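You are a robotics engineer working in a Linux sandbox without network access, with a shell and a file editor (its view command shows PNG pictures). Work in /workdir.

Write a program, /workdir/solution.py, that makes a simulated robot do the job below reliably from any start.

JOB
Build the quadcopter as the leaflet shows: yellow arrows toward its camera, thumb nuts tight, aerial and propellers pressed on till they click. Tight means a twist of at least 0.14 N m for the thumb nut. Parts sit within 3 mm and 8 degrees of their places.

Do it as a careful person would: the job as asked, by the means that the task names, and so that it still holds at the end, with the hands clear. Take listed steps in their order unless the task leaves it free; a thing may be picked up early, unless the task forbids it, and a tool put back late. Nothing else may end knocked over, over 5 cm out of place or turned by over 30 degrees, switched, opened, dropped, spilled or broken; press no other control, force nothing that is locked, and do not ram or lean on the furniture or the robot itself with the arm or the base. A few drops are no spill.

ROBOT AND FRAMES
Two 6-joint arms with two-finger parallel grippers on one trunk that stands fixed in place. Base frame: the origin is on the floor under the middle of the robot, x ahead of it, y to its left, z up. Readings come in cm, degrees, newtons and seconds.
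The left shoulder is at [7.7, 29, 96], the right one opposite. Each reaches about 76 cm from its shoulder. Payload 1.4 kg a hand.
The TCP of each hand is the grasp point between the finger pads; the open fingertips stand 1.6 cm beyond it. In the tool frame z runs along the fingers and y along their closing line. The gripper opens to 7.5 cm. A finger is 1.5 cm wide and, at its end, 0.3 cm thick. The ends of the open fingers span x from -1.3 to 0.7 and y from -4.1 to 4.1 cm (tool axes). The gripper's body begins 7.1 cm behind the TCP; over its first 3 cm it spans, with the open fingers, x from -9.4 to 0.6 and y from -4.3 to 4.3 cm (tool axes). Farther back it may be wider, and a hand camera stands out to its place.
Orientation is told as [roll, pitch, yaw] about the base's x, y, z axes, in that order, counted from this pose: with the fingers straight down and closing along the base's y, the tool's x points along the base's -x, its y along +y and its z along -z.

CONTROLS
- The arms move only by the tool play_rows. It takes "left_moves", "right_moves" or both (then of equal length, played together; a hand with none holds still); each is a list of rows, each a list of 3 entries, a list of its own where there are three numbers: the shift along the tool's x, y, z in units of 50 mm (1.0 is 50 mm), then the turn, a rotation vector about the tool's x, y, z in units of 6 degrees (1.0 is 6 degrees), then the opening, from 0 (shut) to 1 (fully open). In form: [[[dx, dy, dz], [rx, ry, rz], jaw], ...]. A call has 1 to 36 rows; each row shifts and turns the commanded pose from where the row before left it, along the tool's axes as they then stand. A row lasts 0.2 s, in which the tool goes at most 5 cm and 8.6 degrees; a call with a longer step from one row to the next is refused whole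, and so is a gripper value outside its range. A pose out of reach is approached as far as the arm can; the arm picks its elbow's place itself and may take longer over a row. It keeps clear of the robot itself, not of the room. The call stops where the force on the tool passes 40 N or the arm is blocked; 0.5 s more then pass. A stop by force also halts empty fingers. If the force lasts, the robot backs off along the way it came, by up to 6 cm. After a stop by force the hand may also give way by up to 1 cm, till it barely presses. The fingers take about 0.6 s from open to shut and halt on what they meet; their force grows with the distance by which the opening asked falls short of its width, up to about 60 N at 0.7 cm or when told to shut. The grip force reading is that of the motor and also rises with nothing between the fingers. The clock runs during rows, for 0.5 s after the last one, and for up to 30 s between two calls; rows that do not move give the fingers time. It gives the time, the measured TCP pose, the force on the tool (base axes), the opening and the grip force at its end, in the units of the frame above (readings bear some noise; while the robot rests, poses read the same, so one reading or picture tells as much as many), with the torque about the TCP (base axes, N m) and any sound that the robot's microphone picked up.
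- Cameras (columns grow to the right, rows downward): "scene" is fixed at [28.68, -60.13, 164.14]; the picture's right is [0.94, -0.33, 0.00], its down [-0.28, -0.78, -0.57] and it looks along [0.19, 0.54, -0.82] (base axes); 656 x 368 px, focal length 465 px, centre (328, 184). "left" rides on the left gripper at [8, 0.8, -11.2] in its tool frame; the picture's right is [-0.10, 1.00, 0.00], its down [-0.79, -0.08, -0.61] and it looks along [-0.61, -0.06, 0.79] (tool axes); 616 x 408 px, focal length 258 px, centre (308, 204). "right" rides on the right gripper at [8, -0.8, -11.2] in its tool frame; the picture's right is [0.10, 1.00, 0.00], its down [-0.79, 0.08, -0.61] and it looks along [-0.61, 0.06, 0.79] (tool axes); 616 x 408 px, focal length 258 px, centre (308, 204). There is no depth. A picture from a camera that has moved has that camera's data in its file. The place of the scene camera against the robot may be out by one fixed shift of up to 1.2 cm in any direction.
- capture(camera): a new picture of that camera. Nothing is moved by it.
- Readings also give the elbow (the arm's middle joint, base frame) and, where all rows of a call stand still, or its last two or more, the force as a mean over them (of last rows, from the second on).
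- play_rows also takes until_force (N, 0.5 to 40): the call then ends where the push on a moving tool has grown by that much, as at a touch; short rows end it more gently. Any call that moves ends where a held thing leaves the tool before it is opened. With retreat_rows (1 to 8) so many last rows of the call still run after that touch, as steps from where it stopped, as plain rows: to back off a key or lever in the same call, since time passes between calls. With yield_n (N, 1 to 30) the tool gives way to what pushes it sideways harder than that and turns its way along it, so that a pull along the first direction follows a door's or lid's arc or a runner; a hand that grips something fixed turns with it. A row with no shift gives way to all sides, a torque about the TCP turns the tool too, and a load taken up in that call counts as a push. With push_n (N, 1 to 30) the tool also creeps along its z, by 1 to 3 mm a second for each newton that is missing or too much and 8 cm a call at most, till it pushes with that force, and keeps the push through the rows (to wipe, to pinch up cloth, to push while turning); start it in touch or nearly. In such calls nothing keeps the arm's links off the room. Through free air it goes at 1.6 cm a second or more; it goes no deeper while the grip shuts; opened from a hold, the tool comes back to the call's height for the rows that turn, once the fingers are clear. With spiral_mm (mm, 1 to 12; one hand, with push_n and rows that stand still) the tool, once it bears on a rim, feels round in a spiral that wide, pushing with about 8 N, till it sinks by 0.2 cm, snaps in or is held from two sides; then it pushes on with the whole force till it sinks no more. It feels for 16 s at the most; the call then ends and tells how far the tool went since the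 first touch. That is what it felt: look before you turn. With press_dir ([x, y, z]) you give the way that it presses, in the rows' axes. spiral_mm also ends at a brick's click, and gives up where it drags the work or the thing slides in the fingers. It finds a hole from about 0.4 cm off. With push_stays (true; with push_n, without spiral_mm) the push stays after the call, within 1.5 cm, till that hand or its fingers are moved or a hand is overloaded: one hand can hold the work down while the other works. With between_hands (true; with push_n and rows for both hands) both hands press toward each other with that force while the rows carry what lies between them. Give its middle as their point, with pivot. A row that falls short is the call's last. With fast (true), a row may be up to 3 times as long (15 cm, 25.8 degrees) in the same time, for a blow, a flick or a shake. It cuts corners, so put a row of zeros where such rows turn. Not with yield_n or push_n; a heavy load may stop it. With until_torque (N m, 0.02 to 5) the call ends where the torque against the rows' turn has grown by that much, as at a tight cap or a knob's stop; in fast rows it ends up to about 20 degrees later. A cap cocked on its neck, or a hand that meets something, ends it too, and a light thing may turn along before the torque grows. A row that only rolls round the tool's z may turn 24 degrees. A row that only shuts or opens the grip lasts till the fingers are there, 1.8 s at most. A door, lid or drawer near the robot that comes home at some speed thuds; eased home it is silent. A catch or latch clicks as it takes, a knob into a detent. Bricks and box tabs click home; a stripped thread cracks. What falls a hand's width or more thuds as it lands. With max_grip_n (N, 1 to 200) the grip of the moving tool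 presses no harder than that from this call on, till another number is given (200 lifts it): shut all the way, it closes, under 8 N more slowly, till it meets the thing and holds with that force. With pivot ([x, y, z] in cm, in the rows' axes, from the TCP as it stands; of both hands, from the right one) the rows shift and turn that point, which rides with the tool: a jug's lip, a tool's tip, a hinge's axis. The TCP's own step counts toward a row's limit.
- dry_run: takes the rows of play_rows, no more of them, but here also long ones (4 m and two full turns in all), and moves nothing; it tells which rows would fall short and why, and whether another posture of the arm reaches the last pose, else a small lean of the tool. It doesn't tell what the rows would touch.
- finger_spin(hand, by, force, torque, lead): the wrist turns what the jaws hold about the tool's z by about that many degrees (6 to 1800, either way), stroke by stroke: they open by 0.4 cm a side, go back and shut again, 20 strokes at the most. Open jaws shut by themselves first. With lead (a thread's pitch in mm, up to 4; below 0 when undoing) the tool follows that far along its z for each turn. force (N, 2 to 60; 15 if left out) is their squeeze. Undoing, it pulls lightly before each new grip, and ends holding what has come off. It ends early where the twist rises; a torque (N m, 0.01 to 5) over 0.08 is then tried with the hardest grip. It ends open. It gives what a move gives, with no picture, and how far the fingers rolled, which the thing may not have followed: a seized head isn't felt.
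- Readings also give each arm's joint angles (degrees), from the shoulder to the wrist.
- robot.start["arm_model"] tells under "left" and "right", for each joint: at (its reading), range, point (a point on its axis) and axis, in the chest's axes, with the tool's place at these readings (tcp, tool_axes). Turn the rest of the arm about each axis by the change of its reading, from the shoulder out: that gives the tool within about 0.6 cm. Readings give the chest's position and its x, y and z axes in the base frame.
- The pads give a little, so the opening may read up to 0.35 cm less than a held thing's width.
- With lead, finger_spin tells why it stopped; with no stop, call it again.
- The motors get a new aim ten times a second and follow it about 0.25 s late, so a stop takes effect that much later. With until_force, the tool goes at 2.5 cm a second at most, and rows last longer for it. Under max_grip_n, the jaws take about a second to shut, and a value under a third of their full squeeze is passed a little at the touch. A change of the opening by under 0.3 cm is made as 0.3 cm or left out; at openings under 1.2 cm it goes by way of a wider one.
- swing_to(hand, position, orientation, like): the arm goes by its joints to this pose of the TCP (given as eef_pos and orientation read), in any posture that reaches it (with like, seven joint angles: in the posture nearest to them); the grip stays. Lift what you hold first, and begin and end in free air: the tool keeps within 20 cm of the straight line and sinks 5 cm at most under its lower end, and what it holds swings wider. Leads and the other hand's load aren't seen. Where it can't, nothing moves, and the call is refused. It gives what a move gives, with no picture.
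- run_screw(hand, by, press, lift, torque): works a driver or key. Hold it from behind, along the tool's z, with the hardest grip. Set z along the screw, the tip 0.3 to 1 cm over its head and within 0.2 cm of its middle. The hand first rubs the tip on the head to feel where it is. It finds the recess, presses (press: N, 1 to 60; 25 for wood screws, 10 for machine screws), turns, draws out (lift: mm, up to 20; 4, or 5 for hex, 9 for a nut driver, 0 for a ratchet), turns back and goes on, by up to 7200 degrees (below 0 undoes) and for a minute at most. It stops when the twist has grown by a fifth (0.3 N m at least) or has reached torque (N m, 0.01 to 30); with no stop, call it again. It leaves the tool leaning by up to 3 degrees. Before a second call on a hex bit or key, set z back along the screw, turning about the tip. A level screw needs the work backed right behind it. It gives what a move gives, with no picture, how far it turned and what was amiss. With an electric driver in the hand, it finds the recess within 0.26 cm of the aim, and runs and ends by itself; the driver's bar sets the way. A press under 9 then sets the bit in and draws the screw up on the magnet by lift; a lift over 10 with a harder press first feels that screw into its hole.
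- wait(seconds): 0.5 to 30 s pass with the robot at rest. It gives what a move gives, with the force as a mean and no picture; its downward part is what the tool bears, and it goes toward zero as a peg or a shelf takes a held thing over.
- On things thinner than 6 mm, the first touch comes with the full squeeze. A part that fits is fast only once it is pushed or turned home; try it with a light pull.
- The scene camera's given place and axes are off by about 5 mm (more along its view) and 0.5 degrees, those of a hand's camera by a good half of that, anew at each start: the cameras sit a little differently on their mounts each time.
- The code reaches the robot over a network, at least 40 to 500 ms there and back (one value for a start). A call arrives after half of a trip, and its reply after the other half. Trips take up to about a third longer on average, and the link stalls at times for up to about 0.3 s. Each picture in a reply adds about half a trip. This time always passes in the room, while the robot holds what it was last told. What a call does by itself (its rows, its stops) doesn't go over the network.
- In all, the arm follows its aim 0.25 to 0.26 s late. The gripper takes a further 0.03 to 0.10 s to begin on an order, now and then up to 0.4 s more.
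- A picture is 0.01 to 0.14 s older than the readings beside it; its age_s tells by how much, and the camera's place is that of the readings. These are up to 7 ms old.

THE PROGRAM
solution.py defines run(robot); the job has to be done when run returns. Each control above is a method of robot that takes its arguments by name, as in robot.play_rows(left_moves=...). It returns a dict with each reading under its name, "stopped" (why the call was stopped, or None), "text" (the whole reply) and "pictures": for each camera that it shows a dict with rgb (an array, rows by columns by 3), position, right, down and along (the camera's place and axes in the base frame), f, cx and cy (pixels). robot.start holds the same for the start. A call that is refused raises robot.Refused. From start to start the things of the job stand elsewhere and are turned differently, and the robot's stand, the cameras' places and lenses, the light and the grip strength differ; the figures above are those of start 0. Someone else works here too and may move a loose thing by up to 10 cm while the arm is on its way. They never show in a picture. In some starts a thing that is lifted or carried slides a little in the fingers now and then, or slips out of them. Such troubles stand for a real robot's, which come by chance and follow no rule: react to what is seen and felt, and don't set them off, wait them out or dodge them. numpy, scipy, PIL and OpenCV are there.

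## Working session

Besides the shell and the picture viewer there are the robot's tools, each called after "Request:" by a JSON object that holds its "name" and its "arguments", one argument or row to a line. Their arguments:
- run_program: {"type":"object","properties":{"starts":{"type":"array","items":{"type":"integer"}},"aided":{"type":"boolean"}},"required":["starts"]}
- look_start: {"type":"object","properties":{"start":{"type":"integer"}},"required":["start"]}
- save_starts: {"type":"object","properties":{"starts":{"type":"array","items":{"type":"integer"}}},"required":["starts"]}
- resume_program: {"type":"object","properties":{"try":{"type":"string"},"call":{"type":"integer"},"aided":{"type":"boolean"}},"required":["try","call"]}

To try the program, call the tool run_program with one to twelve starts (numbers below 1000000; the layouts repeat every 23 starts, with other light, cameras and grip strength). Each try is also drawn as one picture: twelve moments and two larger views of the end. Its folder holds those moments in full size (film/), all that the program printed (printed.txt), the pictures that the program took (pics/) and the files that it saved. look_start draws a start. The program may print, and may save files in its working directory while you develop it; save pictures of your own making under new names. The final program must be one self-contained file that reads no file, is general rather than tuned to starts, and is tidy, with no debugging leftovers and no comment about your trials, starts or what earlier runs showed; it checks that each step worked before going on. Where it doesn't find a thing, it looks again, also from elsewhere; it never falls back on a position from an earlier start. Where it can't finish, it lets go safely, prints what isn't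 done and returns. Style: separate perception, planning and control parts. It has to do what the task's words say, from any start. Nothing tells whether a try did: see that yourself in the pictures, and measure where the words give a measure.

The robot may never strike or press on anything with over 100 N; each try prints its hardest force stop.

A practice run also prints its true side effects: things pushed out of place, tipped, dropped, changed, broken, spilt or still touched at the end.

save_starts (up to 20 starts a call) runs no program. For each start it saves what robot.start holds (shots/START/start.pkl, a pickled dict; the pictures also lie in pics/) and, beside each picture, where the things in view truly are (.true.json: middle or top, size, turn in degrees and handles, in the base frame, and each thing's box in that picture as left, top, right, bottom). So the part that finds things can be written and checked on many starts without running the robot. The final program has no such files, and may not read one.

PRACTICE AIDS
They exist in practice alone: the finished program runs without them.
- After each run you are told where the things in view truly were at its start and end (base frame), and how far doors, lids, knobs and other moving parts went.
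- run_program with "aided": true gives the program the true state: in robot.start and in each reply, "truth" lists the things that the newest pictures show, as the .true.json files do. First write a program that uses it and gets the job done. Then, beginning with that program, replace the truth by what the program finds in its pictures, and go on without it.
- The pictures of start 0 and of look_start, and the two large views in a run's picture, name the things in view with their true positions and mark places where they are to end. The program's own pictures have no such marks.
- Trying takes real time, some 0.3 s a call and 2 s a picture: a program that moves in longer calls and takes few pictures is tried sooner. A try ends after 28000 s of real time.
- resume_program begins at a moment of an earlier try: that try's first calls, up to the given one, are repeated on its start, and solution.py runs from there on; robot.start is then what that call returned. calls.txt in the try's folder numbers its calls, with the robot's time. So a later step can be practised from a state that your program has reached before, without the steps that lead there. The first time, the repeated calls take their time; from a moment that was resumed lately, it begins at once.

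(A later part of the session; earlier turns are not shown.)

```bash
cd /workdir; cat src/60_plan.py | head -c 29500
```

```text
# =================================================================================== planning: room

def tool_pose(position, bearing, lean, spin=0.0):
    """The fingers lean from straight down toward a bearing, and are then spun about their own axis."""
    return moved(turn(Z, bearing) @ turn(Y, -np.asarray(lean)) @ pose(FINGERS_DOWN) @ turn(Z, spin), position)


def thinned(points, spacing):
    return points[np.unique(np.round(points / spacing), axis=0, return_index=True)[1]]


CAMERA = box((-1.5, 1.5), (-2.2, 2.2), (-2.6, 0.2), "dark").placed(shift(8, 0, -11.2) @ turn(Y, rad(-37.7)))
HAND = Shape([*PALM.solids, CAMERA, box((-2, 8.5), (-0.8, 0.8), (-13.3, -11.7), "dark"),
              rod(3.6, (-20, -13), "dark", at=(-4.4, 0), sides=8)], spacing=0.5)


def hand_clouds():
    """Points on the fingertips, the fingers and the rest of the hand, each with the side that it opens to."""
    finger = FINGERS[0]
    end, root = (np.array([(x, y, z) for x in (least, 0.6) for y in (inner, outer)]) for z, least, inner, outer in FINGER_SECTIONS[:2])
    faces = np.linspace((end[:2] + end[2:]) / 2, (root[:2] + root[2:]) / 2, 4)[1:]
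    tip = np.vstack([rows.reshape(-1, 3) for rows in (np.linspace(end, root, 10), np.linspace(end[:2], end[2:], 5)[1:-1], faces)])
    shank = thinned(finger.cloud[finger.cloud[:, 2] < -1.2], 1.2)
    rest = np.vstack([CAMERA.corners, thinned(HAND.cloud, 2.2)])
    pairs = [np.vstack([np.c_[points * [1, side, 1], np.full(len(points), side / 2)] for side in (1, -1)]) for points in (tip, shank)]
    return *pairs, np.c_[rest, np.zeros(len(rest))]


FINGERTIPS, SHANKS, HAND_BULK = hand_clouds()
LINE_OF_SIGHT = np.linspace(CAMERA.corners.mean(0), Z, 14)[:-3]


def finger_points(width):
    points = np.vstack([FINGERTIPS, SHANKS])
    return points[:, :3] + points[:, 3:] * Y * width


# What stands round the mat, in its axes: the table, the leaflet behind the mat, and room for other things.
SURROUNDINGS = Shape([box((-21.5, 40), (-60, 60), (-1, TABLE_TOP - MAT_TOP), "white"), box((29, 40), (-60, 60), (0, 30), "white"),
                      Solid([(x, y, z) for x, z in ((21.5, 0), (40, 0), (29, 28), (40, 28)) for y in (-20, 20)], "white"),
                      *(box((-21, 40), (56 * side, 60 * side), (0, 10), "white") for side in (1, -1))], spacing=20)


class Relief:
    """The heights of bodies on a grid, once for each of three margins round them."""
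    CELL, MARGINS, LOW, SIZE = 0.1, (1, 4, 10), np.array([15, -80]), (950, 1600)

    def __init__(self, bodies):
        self.heights = np.zeros((len(self.MARGINS), *self.SIZE), np.float32)
        for body in bodies:
            (i, j), patch = self._patch(body.shape, body.pose.tobytes())
            field = self.heights[:, i:i + patch.shape[1], j:j + patch.shape[2]]
            np.maximum(field, patch[:, :field.shape[1], :field.shape[2]], out=field)

    @classmethod
    @functools.lru_cache(200)
    def _patch(cls, shape, packed_pose):
        """The first cell and the heights of the piece of the grid that one body covers."""
        at = moved(np.frombuffer(packed_pose).reshape(4, 4), np.r_[-cls.LOW, 0])
        cells = apply(at, shape.corners)[:, :2] / cls.CELL
        first = np.maximum(cells.min(0) - max(cls.MARGINS) - 1, 0).astype(int)
        heights = np.zeros(np.maximum(cells.max(0) + max(cls.MARGINS) + 2 - first, 1).astype(int), np.float32)
        normals = shape.normals @ at[:3, :3].T
        planes = np.split(np.c_[normals, shape.levels + normals @ at[:3, 3]], shape.starts[1:])
        for solid, own in zip(shape.solids, planes):
            corners, own = apply(at, solid.corners), own[own[:, 2] > 0.15]
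            outline = cv2.convexHull(np.round(8 * (corners[:, :2] / cls.CELL - first - 0.5))[:, ::-1].astype(np.int32))
            i, j = np.nonzero(cv2.fillConvexPoly(np.zeros(heights.shape, np.uint8), outline, 1, shift=3))
            tops = (own[:, 3] - (np.c_[i, j] + first + 0.5) * cls.CELL @ own[:, :2].T) / own[:, 2]
            heights[i, j] = np.maximum(heights[i, j], tops.min(1, initial=corners[:, 2].max()))
        discs = [cv2.getStructuringElement(cv2.MORPH_ELLIPSE, (2 * margin + 1,) * 2) for margin in cls.MARGINS]
        return first, np.array([cv2.dilate(heights, disc) for disc in discs])

    def gaps(self, poses, points, margins, widths=0.0):
        """For each margin and pose, the least height of the points over the relief.

        A fourth column of the points tells what share of the width they move along y.
        """
        points = np.c_[points[:, :3], np.ones(len(points)), points[:, 3:].sum(1)].T.astype(np.float32)
        rows = np.concatenate([poses[:, :3], poses[:, :3, 1:2] * np.reshape(widths, (-1, 1, 1))], 2).astype(np.float32)
        rows[:, :2, 3] -= self.LOW
        rows[:, :2] /= self.CELL
        gaps = np.zeros((len(margins), len(poses)))
        for first in range(0, len(poses), 1000):
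            x, y, z = np.swapaxes(rows[first:first + 1000], 0, 1) @ points
            cells = x.astype(np.int32) * self.SIZE[1] + y.astype(np.int32)
            gaps[:, first:first + 1000] = [(z - self.heights[k].take(cells, mode="clip")).min(1) for k in margins]
        return gaps

    def hand_cost(self, tools, widths, openings):
        """How tight it is for a hand to come straight down to these poses and shut; infinite where it would touch."""
        costs, rows = np.zeros(len(tools)), np.arange(len(tools))
        checks = [(FINGERTIPS, openings, (0, 1, 2), 0.12, 0.4), (HAND_BULK, openings, (2,), 0.4, 2),
                  (SHANKS, openings, (1, 2), 0.2, 0.6), (FINGERTIPS, widths, (0,), 0.12, 0.13)]
        for cloud, apart, margins, least, ample in checks:
            gaps = self.gaps(tools[rows], cloud, margins, apart[rows])
            costs[rows] += np.where(gaps[0] < least, np.inf, 0.5 * np.clip((ample - gaps) / (ample - least), 0, 1).sum(0))
            rows = rows[np.isfinite(costs[rows])]
        return costs

    def sight_cost(self, tools):
        """How badly a hand's camera sees what the fingers are to take at these poses: hidden, or from too low."""
        hidden = np.clip(-self.gaps(moved(tools, 1.3 * Z), LINE_OF_SIGHT, [2])[0], 0, 1)
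        return 3 * hidden + 8 * np.maximum(-tools[:, 2, 0] - 0.64, 0) ** 1.5

    def part_cost(self, kind, poses):
        """Infinite where a part that comes straight down to these poses would be too near to something."""
        return np.where(self.gaps(poses, kind.shape.cloud, [1])[0] > -0.1, 0, np.inf)


# A nut is turned so far to start it on its thread, and then by strokes of so many rows of this step.
FIRST_TWIST, STROKE_ROWS, STROKE_STEP = rad(24), [2, 3, 4, 5], rad(8)


def reach_cost(chain, tools, rise=3.0):
    """How near to the arm's limits it is to be at these poses, and so far over them."""
    room = chain.room(tools)
    rows = room > 0.2
    room[rows] = np.minimum(room[rows], chain.room(moved(tools[rows], rise * Z)) + 0.2)
    return np.where(room > 0.2, 0.3 * np.maximum(3.5 - room, 0) + np.maximum(1.5 - room, 0) ** 2, np.inf)


def strain_cost(chain, tools):
    """How ill the arm's posture suits work in touch at these poses: nearly straight, or with the wrist near a limit."""
    sideways = np.abs(chain.joints_for(tools)[:, 4] - np.pi / 2)
    return np.maximum(3.5 - chain.room(tools), 0) ** 2 / 3 + (np.maximum(sideways - rad(40), 0) / rad(15)) ** 2


def repeat_cost(tried, tools):
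    """How like these poses are to those that have been tried."""
    return sum(1.5 * np.exp(-np.sum((offset(tool, tools) / np.r_[[1.5] * 3, rad([25] * 3)]) ** 2, -1)) for tool in tried)


def twist_cost(chain, tools, axes, angle):
    """How hard it is for the arm to turn its tool clockwise by this angle, from these poses and about uprights through these points."""
    ends = turn(Z, -angle, axes) @ tools
    swing = np.abs(chain.joints_for(ends) - chain.joints_for(tools))[:, 1:4].max(1) / angle
    return reach_cost(chain, ends, 1) + strain_cost(chain, ends) + strain_cost(chain, tools) + 2 * swing ** 2


def push_cost(chain, kind, poses, tools):
    """How hard it is for the arm to press a part home, or to screw it on, with its tool at these poses."""
    if kind is NUT:
        return twist_cost(chain, tools, poses[:, :3, 3], FIRST_TWIST)
    joints = chain.joints_for(tools)
    lead = kind.push * chain.lead(joints, (inverse(tools) @ poses)[:, :3, 3], kind in PROPELLERS)
    beyond = np.maximum(chain.limits[:, 0] - joints - 1.3 * lead, joints + 1.3 * lead - chain.limits[:, 1])
    return (np.abs(lead).max(1) / rad(8)) ** 2 + np.maximum(beyond, 0).sum(1) / rad(2)


# ================================================================================== planning: grips

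# A way to hold a part: the tool's pose and the point between the pads in the part's axes, the width
# there, the cost, and what it adds to the cost to fit the part with this grip.
Grip = collections.namedtuple("Grip", "pose site width cost fitting")
LEANS = [-45, -40, -30, -20, -10, 0, 10, 20, 30, 35, 40, 45, 50, 55, 60]


def handle(site, bearings, width, depths, leans=LEANS, cost=0.0, fitting=0.0, axes=np.eye(4)):
    """Grips on a site of a part, from bearings and with leans in degrees, and with the fingertips so far past it."""
    return [Grip(moved(axes @ tool_pose((0, 0, 0), rad(bearing), rad(lean)), site) @ shift(0.38 * max(depth, 0), 0, depth - 1.55),
                 site, width, cost + 1.2 * (max(depths) - depth), fitting + 0.3 * ((lean - 15) / 25) ** 2)
            for bearing in bearings for lean in leans for depth in depths]


def end_handle(site, width, depths, cost, pitch=0.0):
    """Grips that shut along a part's z, or so far off it, while it lies on its side."""
    return [grip for side in (1, -1) for grip in handle(site, (0, 180), width, depths, LEANS, cost, np.inf, turn(X, pitch + side * np.pi / 2))]


def handles_of(kind):
    along, across, all_round, over = (0, 180), (90, 270), range(0, 360, 30), range(-140, 141, 5)
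    if kind in (ORANGE_ARM, BLUE_ARM):
        return [*(grip for x, fitting in ((2.4, 0), (3.6, 0.4), (6.0, 2.5)) for grip in handle((x, 0, 0.45), along, 1.56, (0.45, 0.7, 1.0), fitting=fitting)),
                *handle((-1, 0, 0.6), along, 1.62, (0.1, 0.4), cost=2, fitting=np.inf),
                *handle((MOTOR_OUT, 0, 1.75), all_round, 2.72, [0.2], LEANS[3:], 0.7, 6),
                *handle((MOTOR_OUT, 0, 1.9), across, 2.72, (0.4, 0.9), over[::2], 1, np.inf),
                *handle((MOTOR_OUT, 0, -0.9), across, 1.55, [0.4], range(-180, 180, 10), 1, np.inf)]
    if kind is POWER_BOARD:
        return [grip for bearing, width in zip(range(0, 360, 90), (3.22, 3.36) * 2) for back, cost in ((0, 0), (1.1, 0.7))
                for grip in handle(apply(turn(Z, rad(bearing)), (-back, 0, 1.1)), [bearing], width, (-0.1, 0.15, 0.5), cost=cost)]
    if kind is DECK:
        return [*(grip for x in (0, -1.5, 1.5) for grip in handle((x, 0, 1.2), along, 3.0, (0, 0.25, 0.55), cost=0.5 * abs(x))),
                *handle((0, 0, 1.2), across, 5.0, (0, 0.25, 0.55), cost=0.3),
                *handle((-SOCKET_BACK, 0, 2.5), all_round, 1.52, (-0.1, 0.35), LEANS[5:], 0.8, 1.5)]
    if kind is SPACER:
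        return handle((0, 0, 1.55), [0], 1.27, (0.2, 0.5, 0.8), over)
    if kind is NUT:
        return handle((0, 0, 0.85), [0], 2.1, (0, 0.2, 0.45), over)
    if kind is AERIAL:
        pin_in_sight, pin_hidden = [lean for lean in over if lean >= 15], [lean for lean in over if lean < 15]
        return [*(grip for leans, fitting in ((pin_in_sight, 0), (pin_hidden, np.inf))
                  for grip in handle((0, 0, 5.85), [0], 3.8, (0.5, 1.0, 1.4), leans, 0, fitting)),
                *handle((0, 0, 1.45), [0], 1.24, (-0.1, 0.3), over, 1, np.inf),
                *handle((0, 0, 3.2), [0], 0.6, [0.4], over, 1.2, np.inf), *end_handle((0, 1.2, 6.03), 1.49, (0.1, 0.5), 1.2)]
    return [*handle((0, 0, 0.85), along, 1.57, (0.1, 0.3, 0.55)),
            *(grip for z, cost in ((1.35, 0.5), (1.55, 0.7), (1.75, 1.1))
              for grip in handle((0, 0, z), across, 1.57, (0, 0.4), [*range(-100, 30, 10), *range(30, 101, 5)], cost, 2.5)),
            *end_handle((0, 0, 1), 2.0, (-0.1, 0.3), 1),
            *(grip for side in (1, -1) for grip in end_handle((2.6 * side, 0, 0.54), 0.2, (-0.1, 0.3), 2.5, side * BLADE_PITCH[kind.name]))]


# Rows of grips that can be used: the gripped part's pose, the grip's number, and the hand's pose, width and opening.
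Options = collections.namedtuple("Options", "poses grips tools widths openings costs")


class Grips:
    """The ways of holding one kind of part. Its twins are the turns that leave it as it is."""
    PLAY, LEAST_PLAY = 0.45, 0.25
    PLAY_COSTS = {LEAST_PLAY: 2.0, 0.5: 0.6, 0.85: 0.0, 1.4: 0.0}

    def __init__(self, kind):
        self.kind = kind
        self.poses, self.sites, self.widths, self.costs, self.fitting = map(np.array, zip(*filter(self._shuts, handles_of(kind))))
        spins = turn(Z, rad(np.arange(0, 360, 15.0)))
        self.twins = (kind.symmetries[:, None] @ spins).reshape(-1, 4, 4) if kind.is_round else kind.symmetries

    def _shuts(self, grip):
        """Whether the fingers reach a grip's site before they meet the part elsewhere."""
        return self.kind.shape.depth(apply(grip.pose, finger_points(grip.width + 0.1))).max() < 0.1

    def at(self, poses, costs=0.0, play=PLAY):
        """The grips from above on the part at each of these poses."""
        tools = poses[:, None] @ self.poses
        turns, grips = np.nonzero((tools[..., 2, 2] < -0.4) & (np.abs(tools[..., 2, 1]) < 0.6))
        costs = np.broadcast_to(costs, len(poses))[turns] + self.costs[grips]
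        return Options(poses[turns], grips, tools[turns, grips], self.widths[grips], self.widths[grips] + 2 * play, costs)

    def loosely(self, at):
        """The grips on a part that lies so, with those that turn it a little as the fingers shut on it."""
        exact, rows = self.at(at @ self.twins), []
        sites, closing = apply(exact.poses, self.sites[exact.grips, None])[:, 0], exact.tools[:, :3, 1]
        slopes = np.arcsin(closing[:, 2])
        for levelling, twist, play in itertools.product((0, 1), rad([0, 12, -12, 24, -24, 33, -33]), self.PLAY_COSTS):
            needed = (np.abs(slopes) > 0.04 * levelling - 1e-6) & (np.abs(slopes) < 0.5 + (1 - levelling)) & (play < 1 + 3 * abs(twist))
            step = turn(Z, twist, sites) @ turn(unit(np.cross(closing, Z)), -levelling * slopes, sites)
            costs = exact.costs + 4 * (abs(twist) + levelling * np.abs(slopes)) + self.PLAY_COSTS[play]
            option = Options(step @ exact.poses, exact.grips, step @ exact.tools, exact.widths, exact.widths + 2 * play, costs)
            rows.append([column[needed & (option.openings < FULL_OPENING)] for column in option])
        return Options(*map(np.concatenate, zip(*rows)))

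    def lapsing(self, at):
        """The grips that leave a part so, with those from which it still has to tip back to its rest."""
        tilts = rad([0, 10, -10, 20, -20] if self.kind in PROPELLERS and at[2, 2] > 0.9 else [0])
        poses = at @ self.twins[:, None] @ shift(z=0.85 * np.abs(np.sin(tilts))) @ turn(X, tilts)
        return self.at(poses.reshape(-1, 4, 4), np.tile(3 * np.abs(tilts), len(self.twins)))

    def usable(self, found, at, relief, spun=False):
        """Those options in which the open hand gets past the relief, and past the part itself as it lies, or is spun to lie."""
        costs = found.costs + 3 * np.abs(found.tools[:, 2, 1])
        own, tools = Relief([Body(self.kind.shape, at)]), at @ self.poses[found.grips] if spun else found.tools
        near, farther = own.gaps(tools, FINGERTIPS, (0, 1), found.openings)
        costs = np.where((near > 0.1) & (np.abs(found.tools[:, 2, 1]) < 0.45), costs + 0.6 * (farther < 0.1) + 2 * np.maximum(0.3 - near, 0), np.inf)
        rows = np.flatnonzero(np.isfinite(costs))
        costs[rows] += relief.hand_cost(found.tools[rows], found.widths[rows], found.openings[rows])
        rows = np.flatnonzero(np.isfinite(costs))
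        costs[rows[own.gaps(tools[rows], SHANKS, [0], found.openings[rows])[0] < 0.1]] = np.inf
        return Options(*(column[np.isfinite(costs)] for column in found._replace(costs=costs)))


grips_of = functools.cache(Grips)


# ================================================================================== planning: moves

# Where a part is taken up: its pose as the shut fingers have it, and how far they must open before.
Taking = collections.namedtuple("Taking", "part pose opening")
# Where a part is let go: at its slot, or at a spot where it will come to this rest.
Leaving = collections.namedtuple("Leaving", "pose slot rest")
# One pick and place. The grip is the tool's pose in the part's axes.
Move = collections.namedtuple("Move", "side grip width taking leaving cost")


class Table:
    """For each hand and grip, the cheapest way to take up or to leave a part."""

    def __init__(self, kind):
        self.costs = np.full((len(SIDES), len(grips_of(kind).poses)), np.inf)
        self.ways = np.empty(self.costs.shape, object)

    def offer(self, hand, grips, costs, way):
        """Takes in rows of grips and costs; way gives what is to be kept for a row."""
        order = np.argsort(costs)
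        for row in order[np.unique(grips[order], return_index=True)[1]]:
            if costs[row] < self.costs[hand, grips[row]]:
                self.costs[hand, grips[row]], self.ways[hand, grips[row]] = costs[row], way(row)


class Planner:
    """Finds the next move on a part's way to its slot, by free spots on the mat if need be.

    Ghosts are bodies that aren't there yet, but that a move should allow for.
    """
    MOVE_COST, CLEARING_COST = 3.0, 8.0

    def __init__(self, scene):
        self.scene, self.within_reach = scene, set()
        self.setbacks = {kind: np.zeros(len(grips_of(kind).poses)) for kind in LOOSE_KINDS}

    def blame(self, kind, grip):
        """Makes a grip that has missed or lost a part, and those like it, dearer from now on."""
        change = offset(grip, grips_of(kind).poses) / np.r_[[0.8] * 3, rad([20] * 3)]
        self.setbacks[kind] += np.exp(-np.sum(change ** 2, -1))

    def fixed_relief(self, ghosts=(), without=None):
        scene = self.scene
        built = [body for body in scene.built if body is not without]
        return Relief([scene.mat, Body(SURROUNDINGS, scene.mat.pose), *scene.holders, *built, *ghosts])

    def loose_relief(self, *left_out):
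        return Relief([body for body in self.scene.loose if body not in left_out])

    def next_move(self, steps):
        """The next move for these open slots of each step, or None if there is no way."""
        for part in self.scene.loose:
            if part not in self.within_reach:
                self.within_reach.add(part)
                move = self._shut_in(part, steps) and self._parking(part, steps, [])
                if move:
                    self.within_reach.remove(part)
                    return move
        farthest = max(slot.goal[0, 3] for slot in steps[0])
        for slots in ([slot for slot in steps[0] if slot.goal[0, 3] > farthest - 3], steps[0]):
            for kind in dict.fromkeys(slot.kind for slot in slots):
                parts = [part for part in self.scene.loose if part.kind is kind]
                takings = self._takings(parts, kind, self.fixed_relief())
                leavings = self._fittings([slot for slot in slots if slot.kind is kind], [])
                if np.isinf(takings.costs.min() + leavings.costs.min()):
                    continue
                if (takings.costs + leavings.costs).min() > takings.costs.min() + leavings.costs.min() + self.MOVE_COST:
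                    self._add_spots(parts, leavings, leavings, [])
                move = self._cleared(self._best(kind, takings, leavings) or self._fetching(kind, takings), steps, [])
                if move:
                    return move
        return None

    def adapted(self, chain, held, width, leaving):
        """The way of leaving a part that has slid in the fingers: at its slot if that can still be done, else at a spot."""
        kind, slot = held.kind, leaving.slot
        if slot:
            spins = rad(np.arange(-180, 180, 7.5) if kind.is_round or kind in PROPELLERS else np.zeros(1))
            poses, widths = leaving.pose @ turn(Z, spins), np.full(len(spins), width)
            tools = poses @ inverse(held.pose)
            costs = self.fixed_relief(self.scene.loose).hand_cost(moved(tools, (slot.left_at + 0.15) * Z), widths, widths + 2 * Grips.LEAST_PLAY)
            costs += reach_cost(chain, tools, slot.entry + 0.5) + push_cost(chain, kind, poses, tools) + 2 * np.abs(spins)
            if costs.min() < (14 if kind is NUT else 8):
                return Leaving(poses[costs.argmin()], slot, None)
        return self.any_spot(chain, kind, inverse(held.pose), width, leaving.pose)

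    def any_spot(self, chain, kind, grip, width, at):
        """A free and handy spot for a part that is now held so and at this pose; it is set as level as the hand allows."""
        twins = kind.rests[0] @ grips_of(kind).twins
        up = twins[np.argmax(twins[:, 2, :3] @ at[2, :3]), 2, :3]
        relief = self.fixed_relief(self.scene.loose)
        crowded, found = Relief([*self.scene.holders, *self.scene.built, *self.scene.loose]), []
        for share in (1, 0.75, 0.5, 0.25, 0):
            lying = laid(kind.shape, tipped(at, -up, share))
            if (lying @ grip)[2, 2] > -0.3:
                continue
            steps = self._free_places(kind, lying, crowded)[:800]
            fall = max(MAT_TOP + 0.3 - apply(lying @ grip, finger_points(width + 1))[:, 2].min(), 0)
            poses, widths = moved(steps @ lying, fall * Z), np.full(len(steps), width)
            costs = relief.hand_cost(poses @ grip, widths, widths + 2 * Grips.PLAY) + reach_cost(chain, poses @ grip)
            costs += 0.15 * np.abs(steps[:, 0, 3] - 45) + 0.03 * norm(poses[:, :3, 3] - at[:3, 3], axis=1)
            costs += 5 * min(angle_between(up, lying[2, :3]), 1) + 4 * fall
            rest = settled(kind.shape, lying, kind.weight_at)
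            found += [(costs[row], Leaving(poses[row], None, steps[row] @ rest)) for row in np.argsort(costs)[:1] if np.isfinite(costs[row])]
        return min(found, key=lambda item: item[0])[1] if found else None

    def _fetching(self, kind, takings):
        """A move that brings a part to a handier spot, by whichever grip can take it up."""
        grips = grips_of(kind)
        for hand, grip in np.transpose(np.unravel_index(np.argsort(takings.costs, None)[:6], takings.costs.shape)):
            taking = takings.ways[hand, grip]
            leaving = taking and self.any_spot(self.scene.chains[hand], kind, grips.poses[grip], grips.widths[grip], taking.pose)
            if leaving:
                return Move(SIDES[hand], grips.poses[grip], grips.widths[grip], taking, leaving, takings.costs[hand, grip])
        return None

    def _ghosts(self, kind, steps):
        """The parts that will have been fitted when it is the turn of this kind."""
        before = itertools.takewhile(lambda slots: all(slot.kind is not kind for slot in slots), steps)
        return [Body(slot.kind.shape, slot.goal) for slots in before for slot in slots]

    def _shut_in(self, part, steps):
        """Whether a part will lie under those that are fitted before it, or be hard to get at past them."""
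        ghosts = self._ghosts(part.kind, steps)
        now, then = (self._takings([part], part.kind, self.fixed_relief(more), Relief([])).costs.min() for more in ([], ghosts))
        return then > now + 1.5 or Relief(ghosts).gaps(part.pose[None], part.shape.cloud, [2])[0, 0] < 0

    def _parking(self, part, steps, waiting):
        """A move that puts a part where it is out of the way of the drone and of the waiting moves."""
        kind, ghosts = part.kind, self._ghosts(part.kind, steps)
        slots = [slot for slots in steps for slot in slots if slot.kind is kind]
        keep_clear = [Body(slot.kind.shape, slot.goal) for slot in steps[0]]
        for move in waiting:
            for at in (move.taking.pose, move.leaving.pose):
                keep_clear += [Body(shape, at @ move.grip) for shape in (HAND, *FINGERS)] + [Body(move.taking.part.shape, at)]
        spots = Table(kind)
        self._add_spots([part], self._fittings(slots, ghosts), spots, ghosts, keep_clear)
        return self._cleared(self._best(kind, self._takings([part], kind, self.fixed_relief()), spots), steps, waiting)

    def _cleared(self, move, steps, waiting):
        """The move itself, or the one that takes away a loose part that is in its way."""
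        if move is None:
            return None
        part = move.taking.part
        poses = np.array([move.taking.pose, move.leaving.pose])
        widths, openings = np.full(2, move.width), np.array([move.taking.opening, move.width + 2 * Grips.LEAST_PLAY])
        for other in self.scene.loose:
            if other is not part and norm(poses[:, :3, 3] - other.middle, axis=1).min() < 28:
                relief = Relief([other])
                if np.isinf(relief.hand_cost(poses @ move.grip, widths, openings).sum() + relief.part_cost(part.kind, poses[1:])[0]):
                    waits = len(waiting) > 2 or any(other is earlier.taking.part for earlier in waiting)
                    return None if waits else self._parking(other, steps, waiting + [move])
        return move

    def _takings(self, parts, kind, fixed, loose=None):
        table, grips = Table(kind), grips_of(kind)
        for part in parts:
            found = grips.usable(grips.loosely(part.pose), part.pose, fixed)
            crowding = (loose or self.loose_relief(part)).hand_cost(found.tools, found.widths, found.openings)
            costs = found.costs + np.minimum(crowding, self.CLEARING_COST) + self.setbacks[kind][found.grips]
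            costs += fixed.sight_cost(found.tools) + part.failures * RANDOM.uniform(0, 2, len(costs))
            for hand, chain in enumerate(self.scene.chains):
                table.offer(hand, found.grips, costs + reach_cost(chain, found.tools),
                            lambda row: Taking(part, found.poses[row], found.openings[row]))
        return table

    def _fittings(self, slots, ghosts):
        kind = slots[0].kind
        table, grips, fixed, loose = Table(kind), grips_of(kind), self.fixed_relief(ghosts), self.loose_relief()
        spins = rad(np.arange(0, 360, 15.0) if kind.is_round or kind in PROPELLERS else np.zeros(1))
        for slot in slots:
            goal = moved(slot.goal, slot.left_at * Z)
            found = grips.usable(grips.at(goal @ turn(Z, spins), play=Grips.LEAST_PLAY), goal, fixed, spun=True)
            crowding = loose.hand_cost(found.tools, found.widths, found.openings)
            costs = found.costs + np.minimum(crowding, self.CLEARING_COST) + grips.fitting[found.grips]
            costs += repeat_cost(slot.tried, found.tools)
            if kind is NUT:
                costs += fixed.hand_cost(turn(Z, -FIRST_TWIST, goal[:3, 3]) @ found.tools, found.widths, found.openings)
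            for hand, chain in enumerate(self.scene.chains):
                effort = reach_cost(chain, found.tools, slot.entry + 1.2) + push_cost(chain, kind, found.poses, found.tools)
                table.offer(hand, found.grips, costs + effort, lambda row: Leaving(moved(found.poses[row], -slot.left_at * Z), slot, None))
        return table

    def _add_spots(self, parts, goals, spots, ghosts, keep_clear=()):
        """Offers to the table of spots those from which further moves lead these parts to the goals."""
        scene, kind, layers = self.scene, parts[0].kind, []
        relief = self.fixed_relief([*ghosts, *scene.loose])
        crowded = Relief([*scene.holders, *scene.built, *scene.loose, *ghosts, *keep_clear])
        for rest in kind.rests[:kind.rests_on_mat]:
            steps = self._free_places(kind, rest, crowded)[:80 if kind.is_round else 300]
            if len(steps):
                taking = self._spot_table(kind, True, rest, steps, relief)
                alike = kind not in PROPELLERS or rest[2, 2] < 0.9
                layers.append((rest, steps, taking[0], *(taking if alike else self._spot_table(kind, False, rest, steps, relief))))
        for rest, steps, taking, leaving, poses in layers * 4:
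            onward = (taking + np.minimum(goals.costs, spots.costs)).min((1, 2)) + self.MOVE_COST + 1.5 * (rest[2, 2] < 0.9)
            carried = cdist(steps[:, :2, 3], [part.middle[:2] for part in parts]).min(1)
            totals = leaving + (onward + 0.025 * carried)[:, None, None]
            for hand, (best, costs) in enumerate(zip(totals.argmin(0), totals.min(0))):
                spots.offer(hand, np.arange(len(best)), costs, lambda row: Leaving(poses(best[row], hand, row), None, steps[best[row]] @ rest))

    def _free_places(self, kind, rest, relief):
        """Random shifts and turns that bring a part from its rest to where it lies free on the mat."""
        places = apply(self.scene.mat.pose, RANDOM.uniform([-16, -40, 0], [12, 40, 0], (3000, 3)))
        steps = shift(*places.T[:2]) @ turn(Z, RANDOM.uniform(-np.pi, np.pi, len(places)))
        corners = apply(steps @ rest, kind.shape.corners[::4])
        steps = steps[beyond_mat(self.scene.mat, corners.reshape(-1, 3)).reshape(len(steps), -1).max(1) < -1]
        return steps[relief.gaps(moved(steps @ rest
```

```bash
cd /workdir; cat src/60_plan.py | tail -c +29501; cat src/70_control.py
```

```text
, -MAT_TOP / 2 * Z), thinned(kind.shape.cloud, 0.8), [2])[0] > 0]

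    def _spot_table(self, kind, taking, rest, steps, relief):
        """The cost for each spot, hand and grip, and a function that gives the pose of the part gripped so."""
        grips, middle = grips_of(kind), shift(*self.scene.mat.pose[:2, 3])
        at = middle @ rest
        found = grips.usable(grips.at(at @ grips.twins) if taking else grips.lapsing(at), at, Relief([self.scene.mat]))
        steps = steps @ inverse(middle)
        tools = steps[:, None] @ found.tools
        reach = np.array([reach_cost(chain, tools.reshape(-1, 4, 4)).reshape(tools.shape[:2]) for chain in self.scene.chains])
        spots, rows = np.nonzero(np.isfinite(reach).any(0))
        room = relief.hand_cost(tools[spots, rows], found.widths[rows], found.openings[rows]) + found.costs[rows]
        room += relief.sight_cost(tools[spots, rows]) if taking else 0
        table = np.full((len(steps), len(SIDES), len(grips.poses)), np.inf)
        chosen = np.zeros(table.shape, int)
        for hand, costs in enumerate(room + reach[:, spots, rows]):
            order = np.argsort(-costs)
            cells = spots[order], hand, found.grips[rows[order]]
            table[cells], chosen[cells] = costs[order], rows[order]
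        return table, lambda spot, hand, grip: steps[spot] @ found.poses[chosen[spot, hand, grip]]

    def stroke(self, slot):
        """The hand that can best give a seated nut clockwise strokes, and its poses on the way; the first is noted as tried."""
        leans, axis = rad(np.arange(-20, 61, 5)), slot.goal[:3, 3]
        tips = np.c_[0.35 * np.sin(leans), 0 * leans, 0.35 + 0.55 * np.abs(np.sin(leans))]
        tools = shift(*axis) @ turn(Z, rad(np.arange(0, 360, 3.0))) @ (tool_pose(tips, 0, leans) @ shift(z=-1.55))[:, None]
        tools, rows = np.tile(tools.reshape(-1, 4, 4), (len(STROKE_ROWS), 1, 1)), np.repeat(STROKE_ROWS, tools[..., 0, 0].size)
        relief, widths = self.fixed_relief(self.scene.loose, slot.part), np.full(len(tools), 2 * NUT.shape.high[0])
        costs = np.mean([relief.hand_cost(turn(Z, -share * rows * STROKE_STEP, axis) @ tools, widths, widths + 2 * Grips.LEAST_PLAY)
                         for share in np.linspace(0, 1, 5)], 0)
        costs += 2 * tools[:, 2, 2] + 12 / rows + repeat_cost(slot.tried, tools) * slot.tightenings
        costs = np.array([costs + reach_cost(chain, tools) + twist_cost(chain, tools, axis, rows * STROKE_STEP) for chain in self.scene.chains])
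        hand, best = np.unravel_index(costs.argmin(), costs.shape)
        if np.isinf(costs[hand, best]):
            raise ValueError(f"no hand can get at the {slot.name}")
        slot.tried.append(tools[best])
        return SIDES[hand], turn(Z, -STROKE_STEP * np.arange(rows[best] + 1), axis) @ tools[best]

    @staticmethod
    def _best(kind, takings, leavings):
        totals, grips = takings.costs + leavings.costs, grips_of(kind)
        best = hand, grip = np.unravel_index(totals.argmin(), totals.shape)
        if np.isfinite(totals[best]):
            return Move(SIDES[hand], grips.poses[grip], grips.widths[grip], takings.ways[best], leavings.ways[best], totals[best])
        return None


# ================================================================================= planning: routes

# Balls round the hand and the wrist: x, y, z and radius in the tool's axes.
HAND_BALLS = np.array([(0, 0, 0, 1.9), (-1, 2.5, -1, 2.7), (-1, -2.5, -1, 2.7), (-3, 0, -4.5, 5.2), (-4.4, 0, -8, 6),
                       (-4.4, 0, -13, 4), (-4.4, 0, -17, 5), (8.6, 0, -12, 2.7), (3.5, 0, -12.5, 2.2)])
FOREARM_RADIUS, ARMS_APART = 4.5, 4.0
# Left hand's stations for the survey: x, y, z, and bearing, lean and spin in degrees.
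SURVEY = [(60, 40, 92, -30, 30, 45), (54, 48, 88, -30, 15, 45), (48, 48, 88, 0, 0, 90), (36, 48, 88, -30, 30, 0),
          (42, 32, 88, 30, 15, -45), (60, 32, 92, 30, 30, 0), (54, 24, 92, 0, 15, 0), (42, 24, 88, 0, -10, 0),
          (36, 0, 92, 0, 15, 0), (48, 0, 92, -30, 15, 90), (54, 8, 92, -30, 15, 90), (60, 24, 92, -30, 15, 90)]


def survey_stations(relief, scatter):
    """Pairs of poses; the right hand goes round the mirrored stations half a round later, which keeps the hands apart."""
    left = np.array(SURVEY, float)
    stations = np.vstack([left, np.roll(left * [1, -1, 1, -1, 1, -1], len(left) // 2, axis=0)])
    stations += scatter * RANDOM.uniform([-3, -3, 0, -8, -5, -15], [0, 3, 0, 8, 5, 15], stations.shape)
    tools = tool_pose(stations[:, :3], *rad(stations[:, 3:].T))
    tools[:, 2, 3] += np.clip(3 - relief.gaps(tools, np.vstack([FINGERTIPS, HAND_BULK]), [2], FULL_OPENING)[0], 0, 6)
    return zip(*np.split(tools, 2))


def approach(tool, height):
    """The pose so high over this one from which the fingers come in aslant, the more so the more they lean."""
    return moved(tool, height * Z - 1.4 * tool[:3, 2] * [1, 1, 0])


def lead_in(part, grasp):
    """From how far beside a grasp the fingers slide in: those that shut along a propeller's blades come from its dome."""
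    return 0.6 * part.pose[:3, 2] * [1, 1, 0] * (part.kind in PROPELLERS and abs(grasp[0, 1]) > 0.8)


def home_pose(chain):
    return tool_pose((44, 40 * chain.sign, 96), 0, rad(15))


def aside_pose(chain):
    return tool_pose((30, 48 * chain.sign, 100), 0, rad(15))


def paced(route, speed=1.0):
    """Thins a dense route out to one pose a row, easing in and out."""
    shifts = norm(np.diff(route[:, :3, 3], axis=0), axis=1) / 4.0
    turns = norm(rotvec(inverse(route[:-1]) @ route[1:]), axis=1) / rad(8)
    effort = np.r_[0, np.cumsum(np.maximum(shifts, turns))] / speed
    count = math.ceil(effort[-1] + 1.9)
    rates = np.minimum(np.minimum(np.arange(1, count + 1) * 0.35, (np.arange(count, 0, -1) - 0.6) * 0.35), 1)
    return route[np.minimum(np.searchsorted(effort, np.cumsum(rates) / rates.sum() * effort[-1]), len(route) - 1)]


def route_between(chain, start, goal, relief, load):
    """Rows of poses from start to goal: straight up, over the relief by even turns of the joints, straight down.

    The load holds the points of what is carried, in the tool's axes.
    """
    points = np.vstack([FINGERTIPS, SHANKS, HAND_BULK, np.c_[load, np.zeros(len(load))]])
    for level in np.arange(min(start[2, 3], goal[2, 3]), MAT_TOP + 30, 1.5):
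        ends = np.array([moved(at, max(level - at[2, 3], 0) * Z) for at in (start, goal)])
        swing = chain.true_tool(np.linspace(*chain.joints_for(chain.reachable(ends)), 120))
        away = np.minimum(*(norm(swing[:, :3, 3] - at[:3, 3], axis=1) + 5 * angle_between(swing[:, :3, 0], at[:3, 0]) for at in ends))
        gaps = np.minimum(*(relief.gaps(swing, points, [2], width)[0] for width in (0, FULL_OPENING)))
        if np.all(gaps > np.minimum(1 + 0.5 * away, 3)):
            break
    rise, descent = chain.reachable(blend(start, ends[0], 40)), chain.reachable(blend(ends[1], goal, 40))
    return paced(np.concatenate([[start], rise, swing[1:-1], descent]))


def arm_balls(chain, tools):
    """Balls round the forearm and the hand for each of these poses."""
    points = apply(chain.placement(), chain.forward(chain.joints_for(tools))[1])
    forearm = points[:, 2:3] + np.linspace(0, 1, 5)[:, None] * (points[:, 3:4] - points[:, 2:3])
    return np.concatenate([apply(tools, HAND_BALLS[:, :3]), forearm], 1), np.r_[HAND_BALLS[:, 3], [FOREARM_RADIUS] * 5]


def arm_gaps(chain, tools, other_chain, other_tools):
    """The gap between the two arms for each pair of their poses."""
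    (a, radii), (b, other_radii) = arm_balls(chain, tools), arm_balls(other_chain, other_tools)
    distances = cdist(a.reshape(-1, 3), b.reshape(-1, 3)).reshape(*a.shape[:2], *b.shape[:2])
    return (distances - radii[:, None, None] - other_radii).min((1, 3))


def staggered(chains, routes):
    """The two routes with one of them delayed as little as keeps the arms apart, or None if nothing does."""
    gaps = arm_gaps(chains[0], routes[0], chains[1], routes[1])
    clear = ndimage.minimum_filter(gaps, 3, mode="nearest") >= min(ARMS_APART, gaps[0, 0] - 0.7, gaps[-1, -1] - 0.7)
    lengths = np.array(gaps.shape)
    delays = [np.array([max(-k, 0), max(k, 0)]) for k in range(-lengths[1] - 1, lengths[0] + 2)]
    for delay in sorted(delays, key=lambda delay: ((lengths + delay).max(), delay.sum())):
        rows = np.clip(np.arange((lengths + delay).max())[:, None] - delay, 0, lengths - 1)
        if clear[rows[:, 0], rows[:, 1]].all():
            return [route[own] for route, own in zip(routes, rows.T)]
    return None


def viewpoints(chain, point, distances, slopes, relief):
    """Random free poses from which a hand's camera sees a point within these distances and slopes, and its lines of sight."""
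    count = 5000
    bearings = heading(point - chain.foot) + RANDOM.uniform(-1.3, 1.3, count)
    lenses = tool_pose((0, 0, 0), bearings, RANDOM.uniform(-0.2, 0.9, count), RANDOM.uniform(-1.5, 1.5, count)) @ chain.mount
    sights = (lenses[:, :3, :3] @ unit(RANDOM.uniform([-0.75, -0.5, 1], [0.75, -0.22, 1], (count, 3)))[..., None])[..., 0]
    lenses[:, :3, 3] = point - RANDOM.uniform(*distances, (count, 1)) * sights
    tools = lenses @ inverse(chain.mount)
    rows = np.flatnonzero((chain.room(tools) > 2) & (-sights[:, 2] > slopes[0]) & (-sights[:, 2] < slopes[1]))
    rows = rows[relief.gaps(tools[rows], np.vstack([FINGERTIPS, HAND_BULK]), [2], FULL_OPENING)[0] > 3]
    return tools[rows], point - lenses[rows, :3, 3]


def watch_pose(chain, present, point, other_chain, other_tools, other_width, relief, built, margin):
    """A pose clear of the other hand's, from which an idle hand's camera sees a point well past the first of these."""
    tools, sights = viewpoints(chain, point, (15, 30), (0.2, 0.8), relief)
    rows = arm_gaps(chain, tools, other_chain, other_tools).min(1) > ARMS_APART + margin
    if not rows.any():
        return None
    tools, sights = tools[rows], sights[rows]
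    sideways = unit(np.cross(point - (other_tools[0] @ other_chain.mount)[:3, 3], Z))
    merits = np.abs(unit(sights) @ sideways) + 0.3 * unit(sights)[:, 2] - norm(sights, axis=1) / 25 - norm(tools[:, :3, 3] - present[:3, 3], axis=1) / 150
    marks = np.array([(0.7 * a, 0.7 * b, z) for a, b in CORNERS for z in (0, 1)] + [(0, 0, 0.2)] * 4)
    eyes, towards = np.repeat(point - sights, len(marks), 0), (sights[:, None] + marks).reshape(-1, 3)
    hidden = np.zeros(len(eyes), bool)
    fingers = [Body(shape, other_tools[0] @ shift(y=side * other_width / 2)) for shape, side in zip(FINGERS, (1, -1))]
    for body in [Body(HAND, other_tools[0]), *fingers, *built]:
        hidden |= body.shape.cast(apply(inverse(body.pose), eyes), unit(towards) @ body.pose[:3, :3])[0] < norm(towards, axis=1) - 0.9
    return tools[np.argmax(merits - 2 * hidden.reshape(len(tools), -1).mean(1))]


def round_of(chains, point, count, relief):
    """So many pairs of poses from which the hands see a point from sides as different as can be."""
    choices, seen, pairs = [viewpoints(chain, point, (22, 34), (0.45, 1), relief) for chain in chains], [], []
    for _ in range(count):
        pair = [aside_pose(chain) for chain in chains]
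        for own in np.argsort([norm(chain.foot - point) for chain in chains]):
            tools, sights = choices[own]
            rows = np.flatnonzero(arm_gaps(chains[own], tools, chains[1 - own], pair[1 - own][None])[:, 0] > ARMS_APART + 5)
            if len(rows):
                novelty = cdist(unit(sights[rows]), seen).min(1) if seen else 0
                best = rows[np.argmax(novelty - norm(sights[rows], axis=1) / 40)]
                pair[own] = tools[best]
                seen.append(unit(sights[best]))
        pairs.append(pair)
    return pairs


# ==================================================================================== control: arms

class Dropped(Exception):
    """The part that a hand held has left its fingers."""


def twist_between(a, b):
    """The shift and the rotation vector from pose a to pose b, in the base frame."""
    return np.r_[b[:3, 3] - a[:3, 3], rotvec(b[:3, :3] @ a[:3, :3].T)]


def twisted(at, twist):
    return pose(Rotation.from_rotvec(twist[3:]).as_matrix() @ at[:3, :3], at[:3, 3] + twist[:3])


class Hand:
    """One arm: its newest readings, what it was last told, and the part that it holds.

    Each joint stays behind its command by its friction, in the sense of its last turn, and by its sag.
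    """
    FRICTION = rad([0.06, 0.42, 0.1, 0.1, 0.12, 0.09])

    def __init__(self, start, side):
        self.side, self.chain, self.opening, self.stance = side, Chain(start, side), FULL_OPENING, None
        self.take(start)
        self.command, self.sag = self.stance.read, np.zeros(6)
        self.held = self.grip = self.held_width = None

    @property
    def tool(self):
        return self.stance.tool

    @property
    def part_pose(self):
        return self.tool @ self.held.pose

    def take(self, reply):
        side, fix = self.side, self.stance.fix if self.stance else np.eye(4)
        self.stance = Stance(self.chain, read_pose(reply, side), read_joints(reply, side), reply[side + "_width"], fix)
        self.twist = reply[side + "_moment"][2]
        self.readings = [reply[side + name] for name in ("_eef_pos", "_orientation", "_joint angles")]

    def hold_belief(self):
        """That the held part lies between the pads as it was gripped, but may have slid a little along them."""
        return self.held.belief((0.2, 0.05, 0.2), (1.2, min(self.held.shape.radius, 4), 1.2), inverse(self.grip))

    def within_reach(self, route):
        """The route, halted where it would leave the arm's reach."""
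        reached = np.minimum.accumulate(self.chain.room(route @ inverse(self.stance.fix)) > -0.1).sum()
        return route[np.minimum(np.arange(len(route)), max(reached - 1, 0))]

    def commands_for(self, route):
        """The poses to tell the arm so that its tool truly follows the route."""
        return self.chain.command_for(self.chain.reachable(route @ inverse(self.stance.fix)))

    def led(self, route, forces=0.0, aslant=False):
        """The commands for a route that make up for sag and friction, and press the held part down with these forces."""
        commands = self.commands_for(route)
        joints, sense, senses = self.chain.solve(commands)[0], np.zeros(6), []
        for step in np.diff(joints, axis=0, prepend=[self.chain.solve(self.stance.read)[0]]):
            sense = np.clip(sense + step / (0.2 * self.FRICTION), -1, 1)
            senses.append(sense)
        ahead = joints + self.sag + np.array(senses) * self.FRICTION
        if self.held:
            ahead += np.reshape(forces, (-1, 1)) * self.chain.lead(joints, self.held.pose[:3, 3], aslant)
        return self._turned(commands, joints, self.chain.within_limits(ahead, rad(0.4), rad(7)))

    def _turned(self, poses, joints, other_joints):
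        return self.chain.forward(other_joints)[0] @ inverse(self.chain.forward(joints)[0]) @ poses

    def strays(self):
        """Whether the tool rests farther from its command than sag and friction account for."""
        miss = offset(self.command, self.stance.read)
        return norm(miss[:3]) > 2 or norm(miss[3:]) > rad(3)

    def learn(self, before, commands):
        """Takes in how far the joints have come to rest from where a free move should have left them."""
        expected = self.chain.solve(before)[0]
        for joints in self.chain.solve(np.array(commands))[0] - self.sag:
            expected = np.clip(expected, joints - self.FRICTION, joints + self.FRICTION)
        self.sag += 0.75 * np.clip(expected - self.chain.solve(self.stance.read)[0], -rad(1.5), rad(1.5))


class Rig:
    """Sends rows to both hands, takes pictures and keeps the readings."""
    ROWS, STROKES = 36, 6

    def __init__(self, robot):
        self.robot, self.heard = robot, ""
        self.hands = [Hand(robot.start, side) for side in SIDES]

    def hand(self, side):
        return self.hands[SIDES.index(side)]

    def other(self, hand):
        return self.hands[hand is self.hands[0]]

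    def play(self, moves, free=False, **options):
        """Plays lists of (commanded pose, opening) for one hand or both; tells why it was stopped, if it was."""
        before = {hand: hand.stance.read for hand in moves}
        rows = {hand.side: self._rows(hand, steps, 3 if "fast" in options else 1) for hand, steps in moves.items()}
        count = max(map(len, rows.values()))
        for own in rows.values():
            own += [[[0, 0, 0], [0, 0, 0], own[-1][2]]] * (count - len(own))
        size = math.ceil(count / math.ceil(count / self.ROWS))
        told = ""
        for first in range(0, count, size):
            reply = self.robot.play_rows(**{side + "_moves": own[first:first + size] for side, own in rows.items()}, **options)
            self._take(reply, moves)
            if reply["stopped"]:
                for hand in [] if "until_torque" in options else moves:
                    self.regain(hand)
                return reply["stopped"]
            told += reply["text"]
        for hand, steps in moves.items():
            if f"{hand.side} hand out of reach" in told:
                self.regain(hand)
            elif free and not hand.strays():
                hand.learn(before[hand], [command for command, _ in steps])
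        return None

    def regain(self, hand):
        """Ends any doubt about a hand's command by sending the arm to where it is."""
        position, orientation, joints = hand.readings
        hand.command = hand.stance.read
        with contextlib.suppress(self.robot.Refused):
            self._take(self.robot.swing_to(hand=hand.side, position=position, orientation=orientation, like=joints), [hand])

    def _take(self, reply, moving):
        self.heard += str(reply.get("heard", ""))
        for hand in self.hands:
            hand.take(reply)
            if hand in moving and reply["stopped"]:
                hand.command = hand.stance.read
        for hand in self.hands:
            if hand.held and hand.stance.width < (0.15 if "left the tool" in str(reply["stopped"]) else 0.4 * hand.held_width - 0.1):
                raise Dropped(hand)

    @staticmethod
    def _rows(hand, steps, pace):
        """The rows to these steps. The robot counts in hundredths of a cm and of a degree, so each row makes up for the last."""
        rows = []
        for target, opening in steps:
            way = offset(hand.command, target)
            for command in blend(hand.command, target, max(1, math.ceil(max(norm(way[:3]) / 4.9, norm(way[3:]) / rad(8.5)) / pace))):
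                step = offset(hand.command, command)
                cm, degrees = step[:3].round(2), np.degrees(step[3:]).round(2)
                rows.append([(cm / 5).tolist(), (degrees / 6).tolist(), float(min(opening / FULL_OPENING, 1))])
                hand.command, hand.opening = hand.command @ nudge(np.r_[cm, rad(degrees)]), opening
        return rows

    def follow(self, routes):
        """Moves hands along routes through free air, each to end with its opening; tells whether all went well."""
        moves = {}
        for hand, (route, opening) in routes.items():
            hand.stance.fix = np.eye(4)
            commands = hand.commands_for(route)
            moves[hand] = [(command, hand.opening if k < 2 else opening) for k, command in enumerate([*commands, commands[-1]])]
        if self.play(moves, free=True):
            return False
        astray = [hand for hand in moves if hand.strays()]
        for hand in astray:
            self.regain(hand)
        return not astray

    def trace(self, hand, route, opening=None, free=False, **options):
        """Leads a hand along a short route, a pose a row; given an opening, the fingers go there first."""
        first = [] if opening is None else [(hand.command, opening)]
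        opening = hand.opening if opening is None else opening
        return self.play({hand: first + [(command, opening) for command in hand.led(np.array(route))]}, free, **options)

    def glide(self, hand, target, speed=0.8, free=True):
        """Moves a hand straight to a near target, by up to so many cm a row and easing out."""
        way = twist_between(hand.tool, target)
        count = math.ceil(max(norm(way[:3]), 12 * norm(way[3:])) / speed + 1.2)
        shares = 1 - (1 - np.arange(1, count + 1) / count) ** 1.6
        return self.trace(hand, [twisted(hand.tool, share * way) for share in shares], free=free)

    def settle(self, hand, target, level=0.06, height=0.12, tries=4):
        """Glides to a target till the readings put the TCP that near to it; tells whether they do."""
        for attempt in range(tries + 1):
            miss = twist_between(hand.tool, target)
            if norm(miss[:2]) < level and abs(miss[2]) < height and norm(miss[3:]) < rad(0.6):
                return True
            if attempt == tries or self.glide(hand, target):
                return False

    def press(self, hand, poses, forces, aslant=False):
        """Takes the held part through these poses while it presses down with these forces."""
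        return self.play({hand: [(command, 0) for command in hand.led(np.array(poses) @ inverse(hand.held.pose), forces, aslant)]})

    def ratchet(self, hand, tools, opening, squeeze):
        """Swings a hand from the last of these poses back to the first with one opening and on with the other, over and over."""
        first, middle, last = tools[[0, len(tools) // 2, -1]]
        route = np.array([middle, first, first, middle, last, last] * self.STROKES)
        return self.play({hand: list(zip(hand.led(route), ([opening] * 3 + [squeeze] * 3) * self.STROKES))}, fast=True)

    def regrip(self, hand, tools, opening):
        """Opens a hand that is at one of these poses, takes it back through them to the first, and shuts it."""
        nearest = np.argmin(angle_between(tools[:, :3, 1], hand.tool[:3, 1]))
        self.trace(hand, tools[nearest::-1], opening, free=True)
        self.shut(hand, rows=1)

    def shut(self, hand, gently=False, rows=4):
        self.play({hand: [(hand.command, 0)] * rows}, max_grip_n=20 if gently else 200)

    def open(self, hand, opening):
        self.play({hand: [(hand.command, opening)]})

    def look(self, *hands):
        stances = {hand.side: hand.stance for hand in self.hands}
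        return [View(self.robot.capture(camera=hand.side)["pictures"][hand.side], hand.side, stances) for hand in hands]
```

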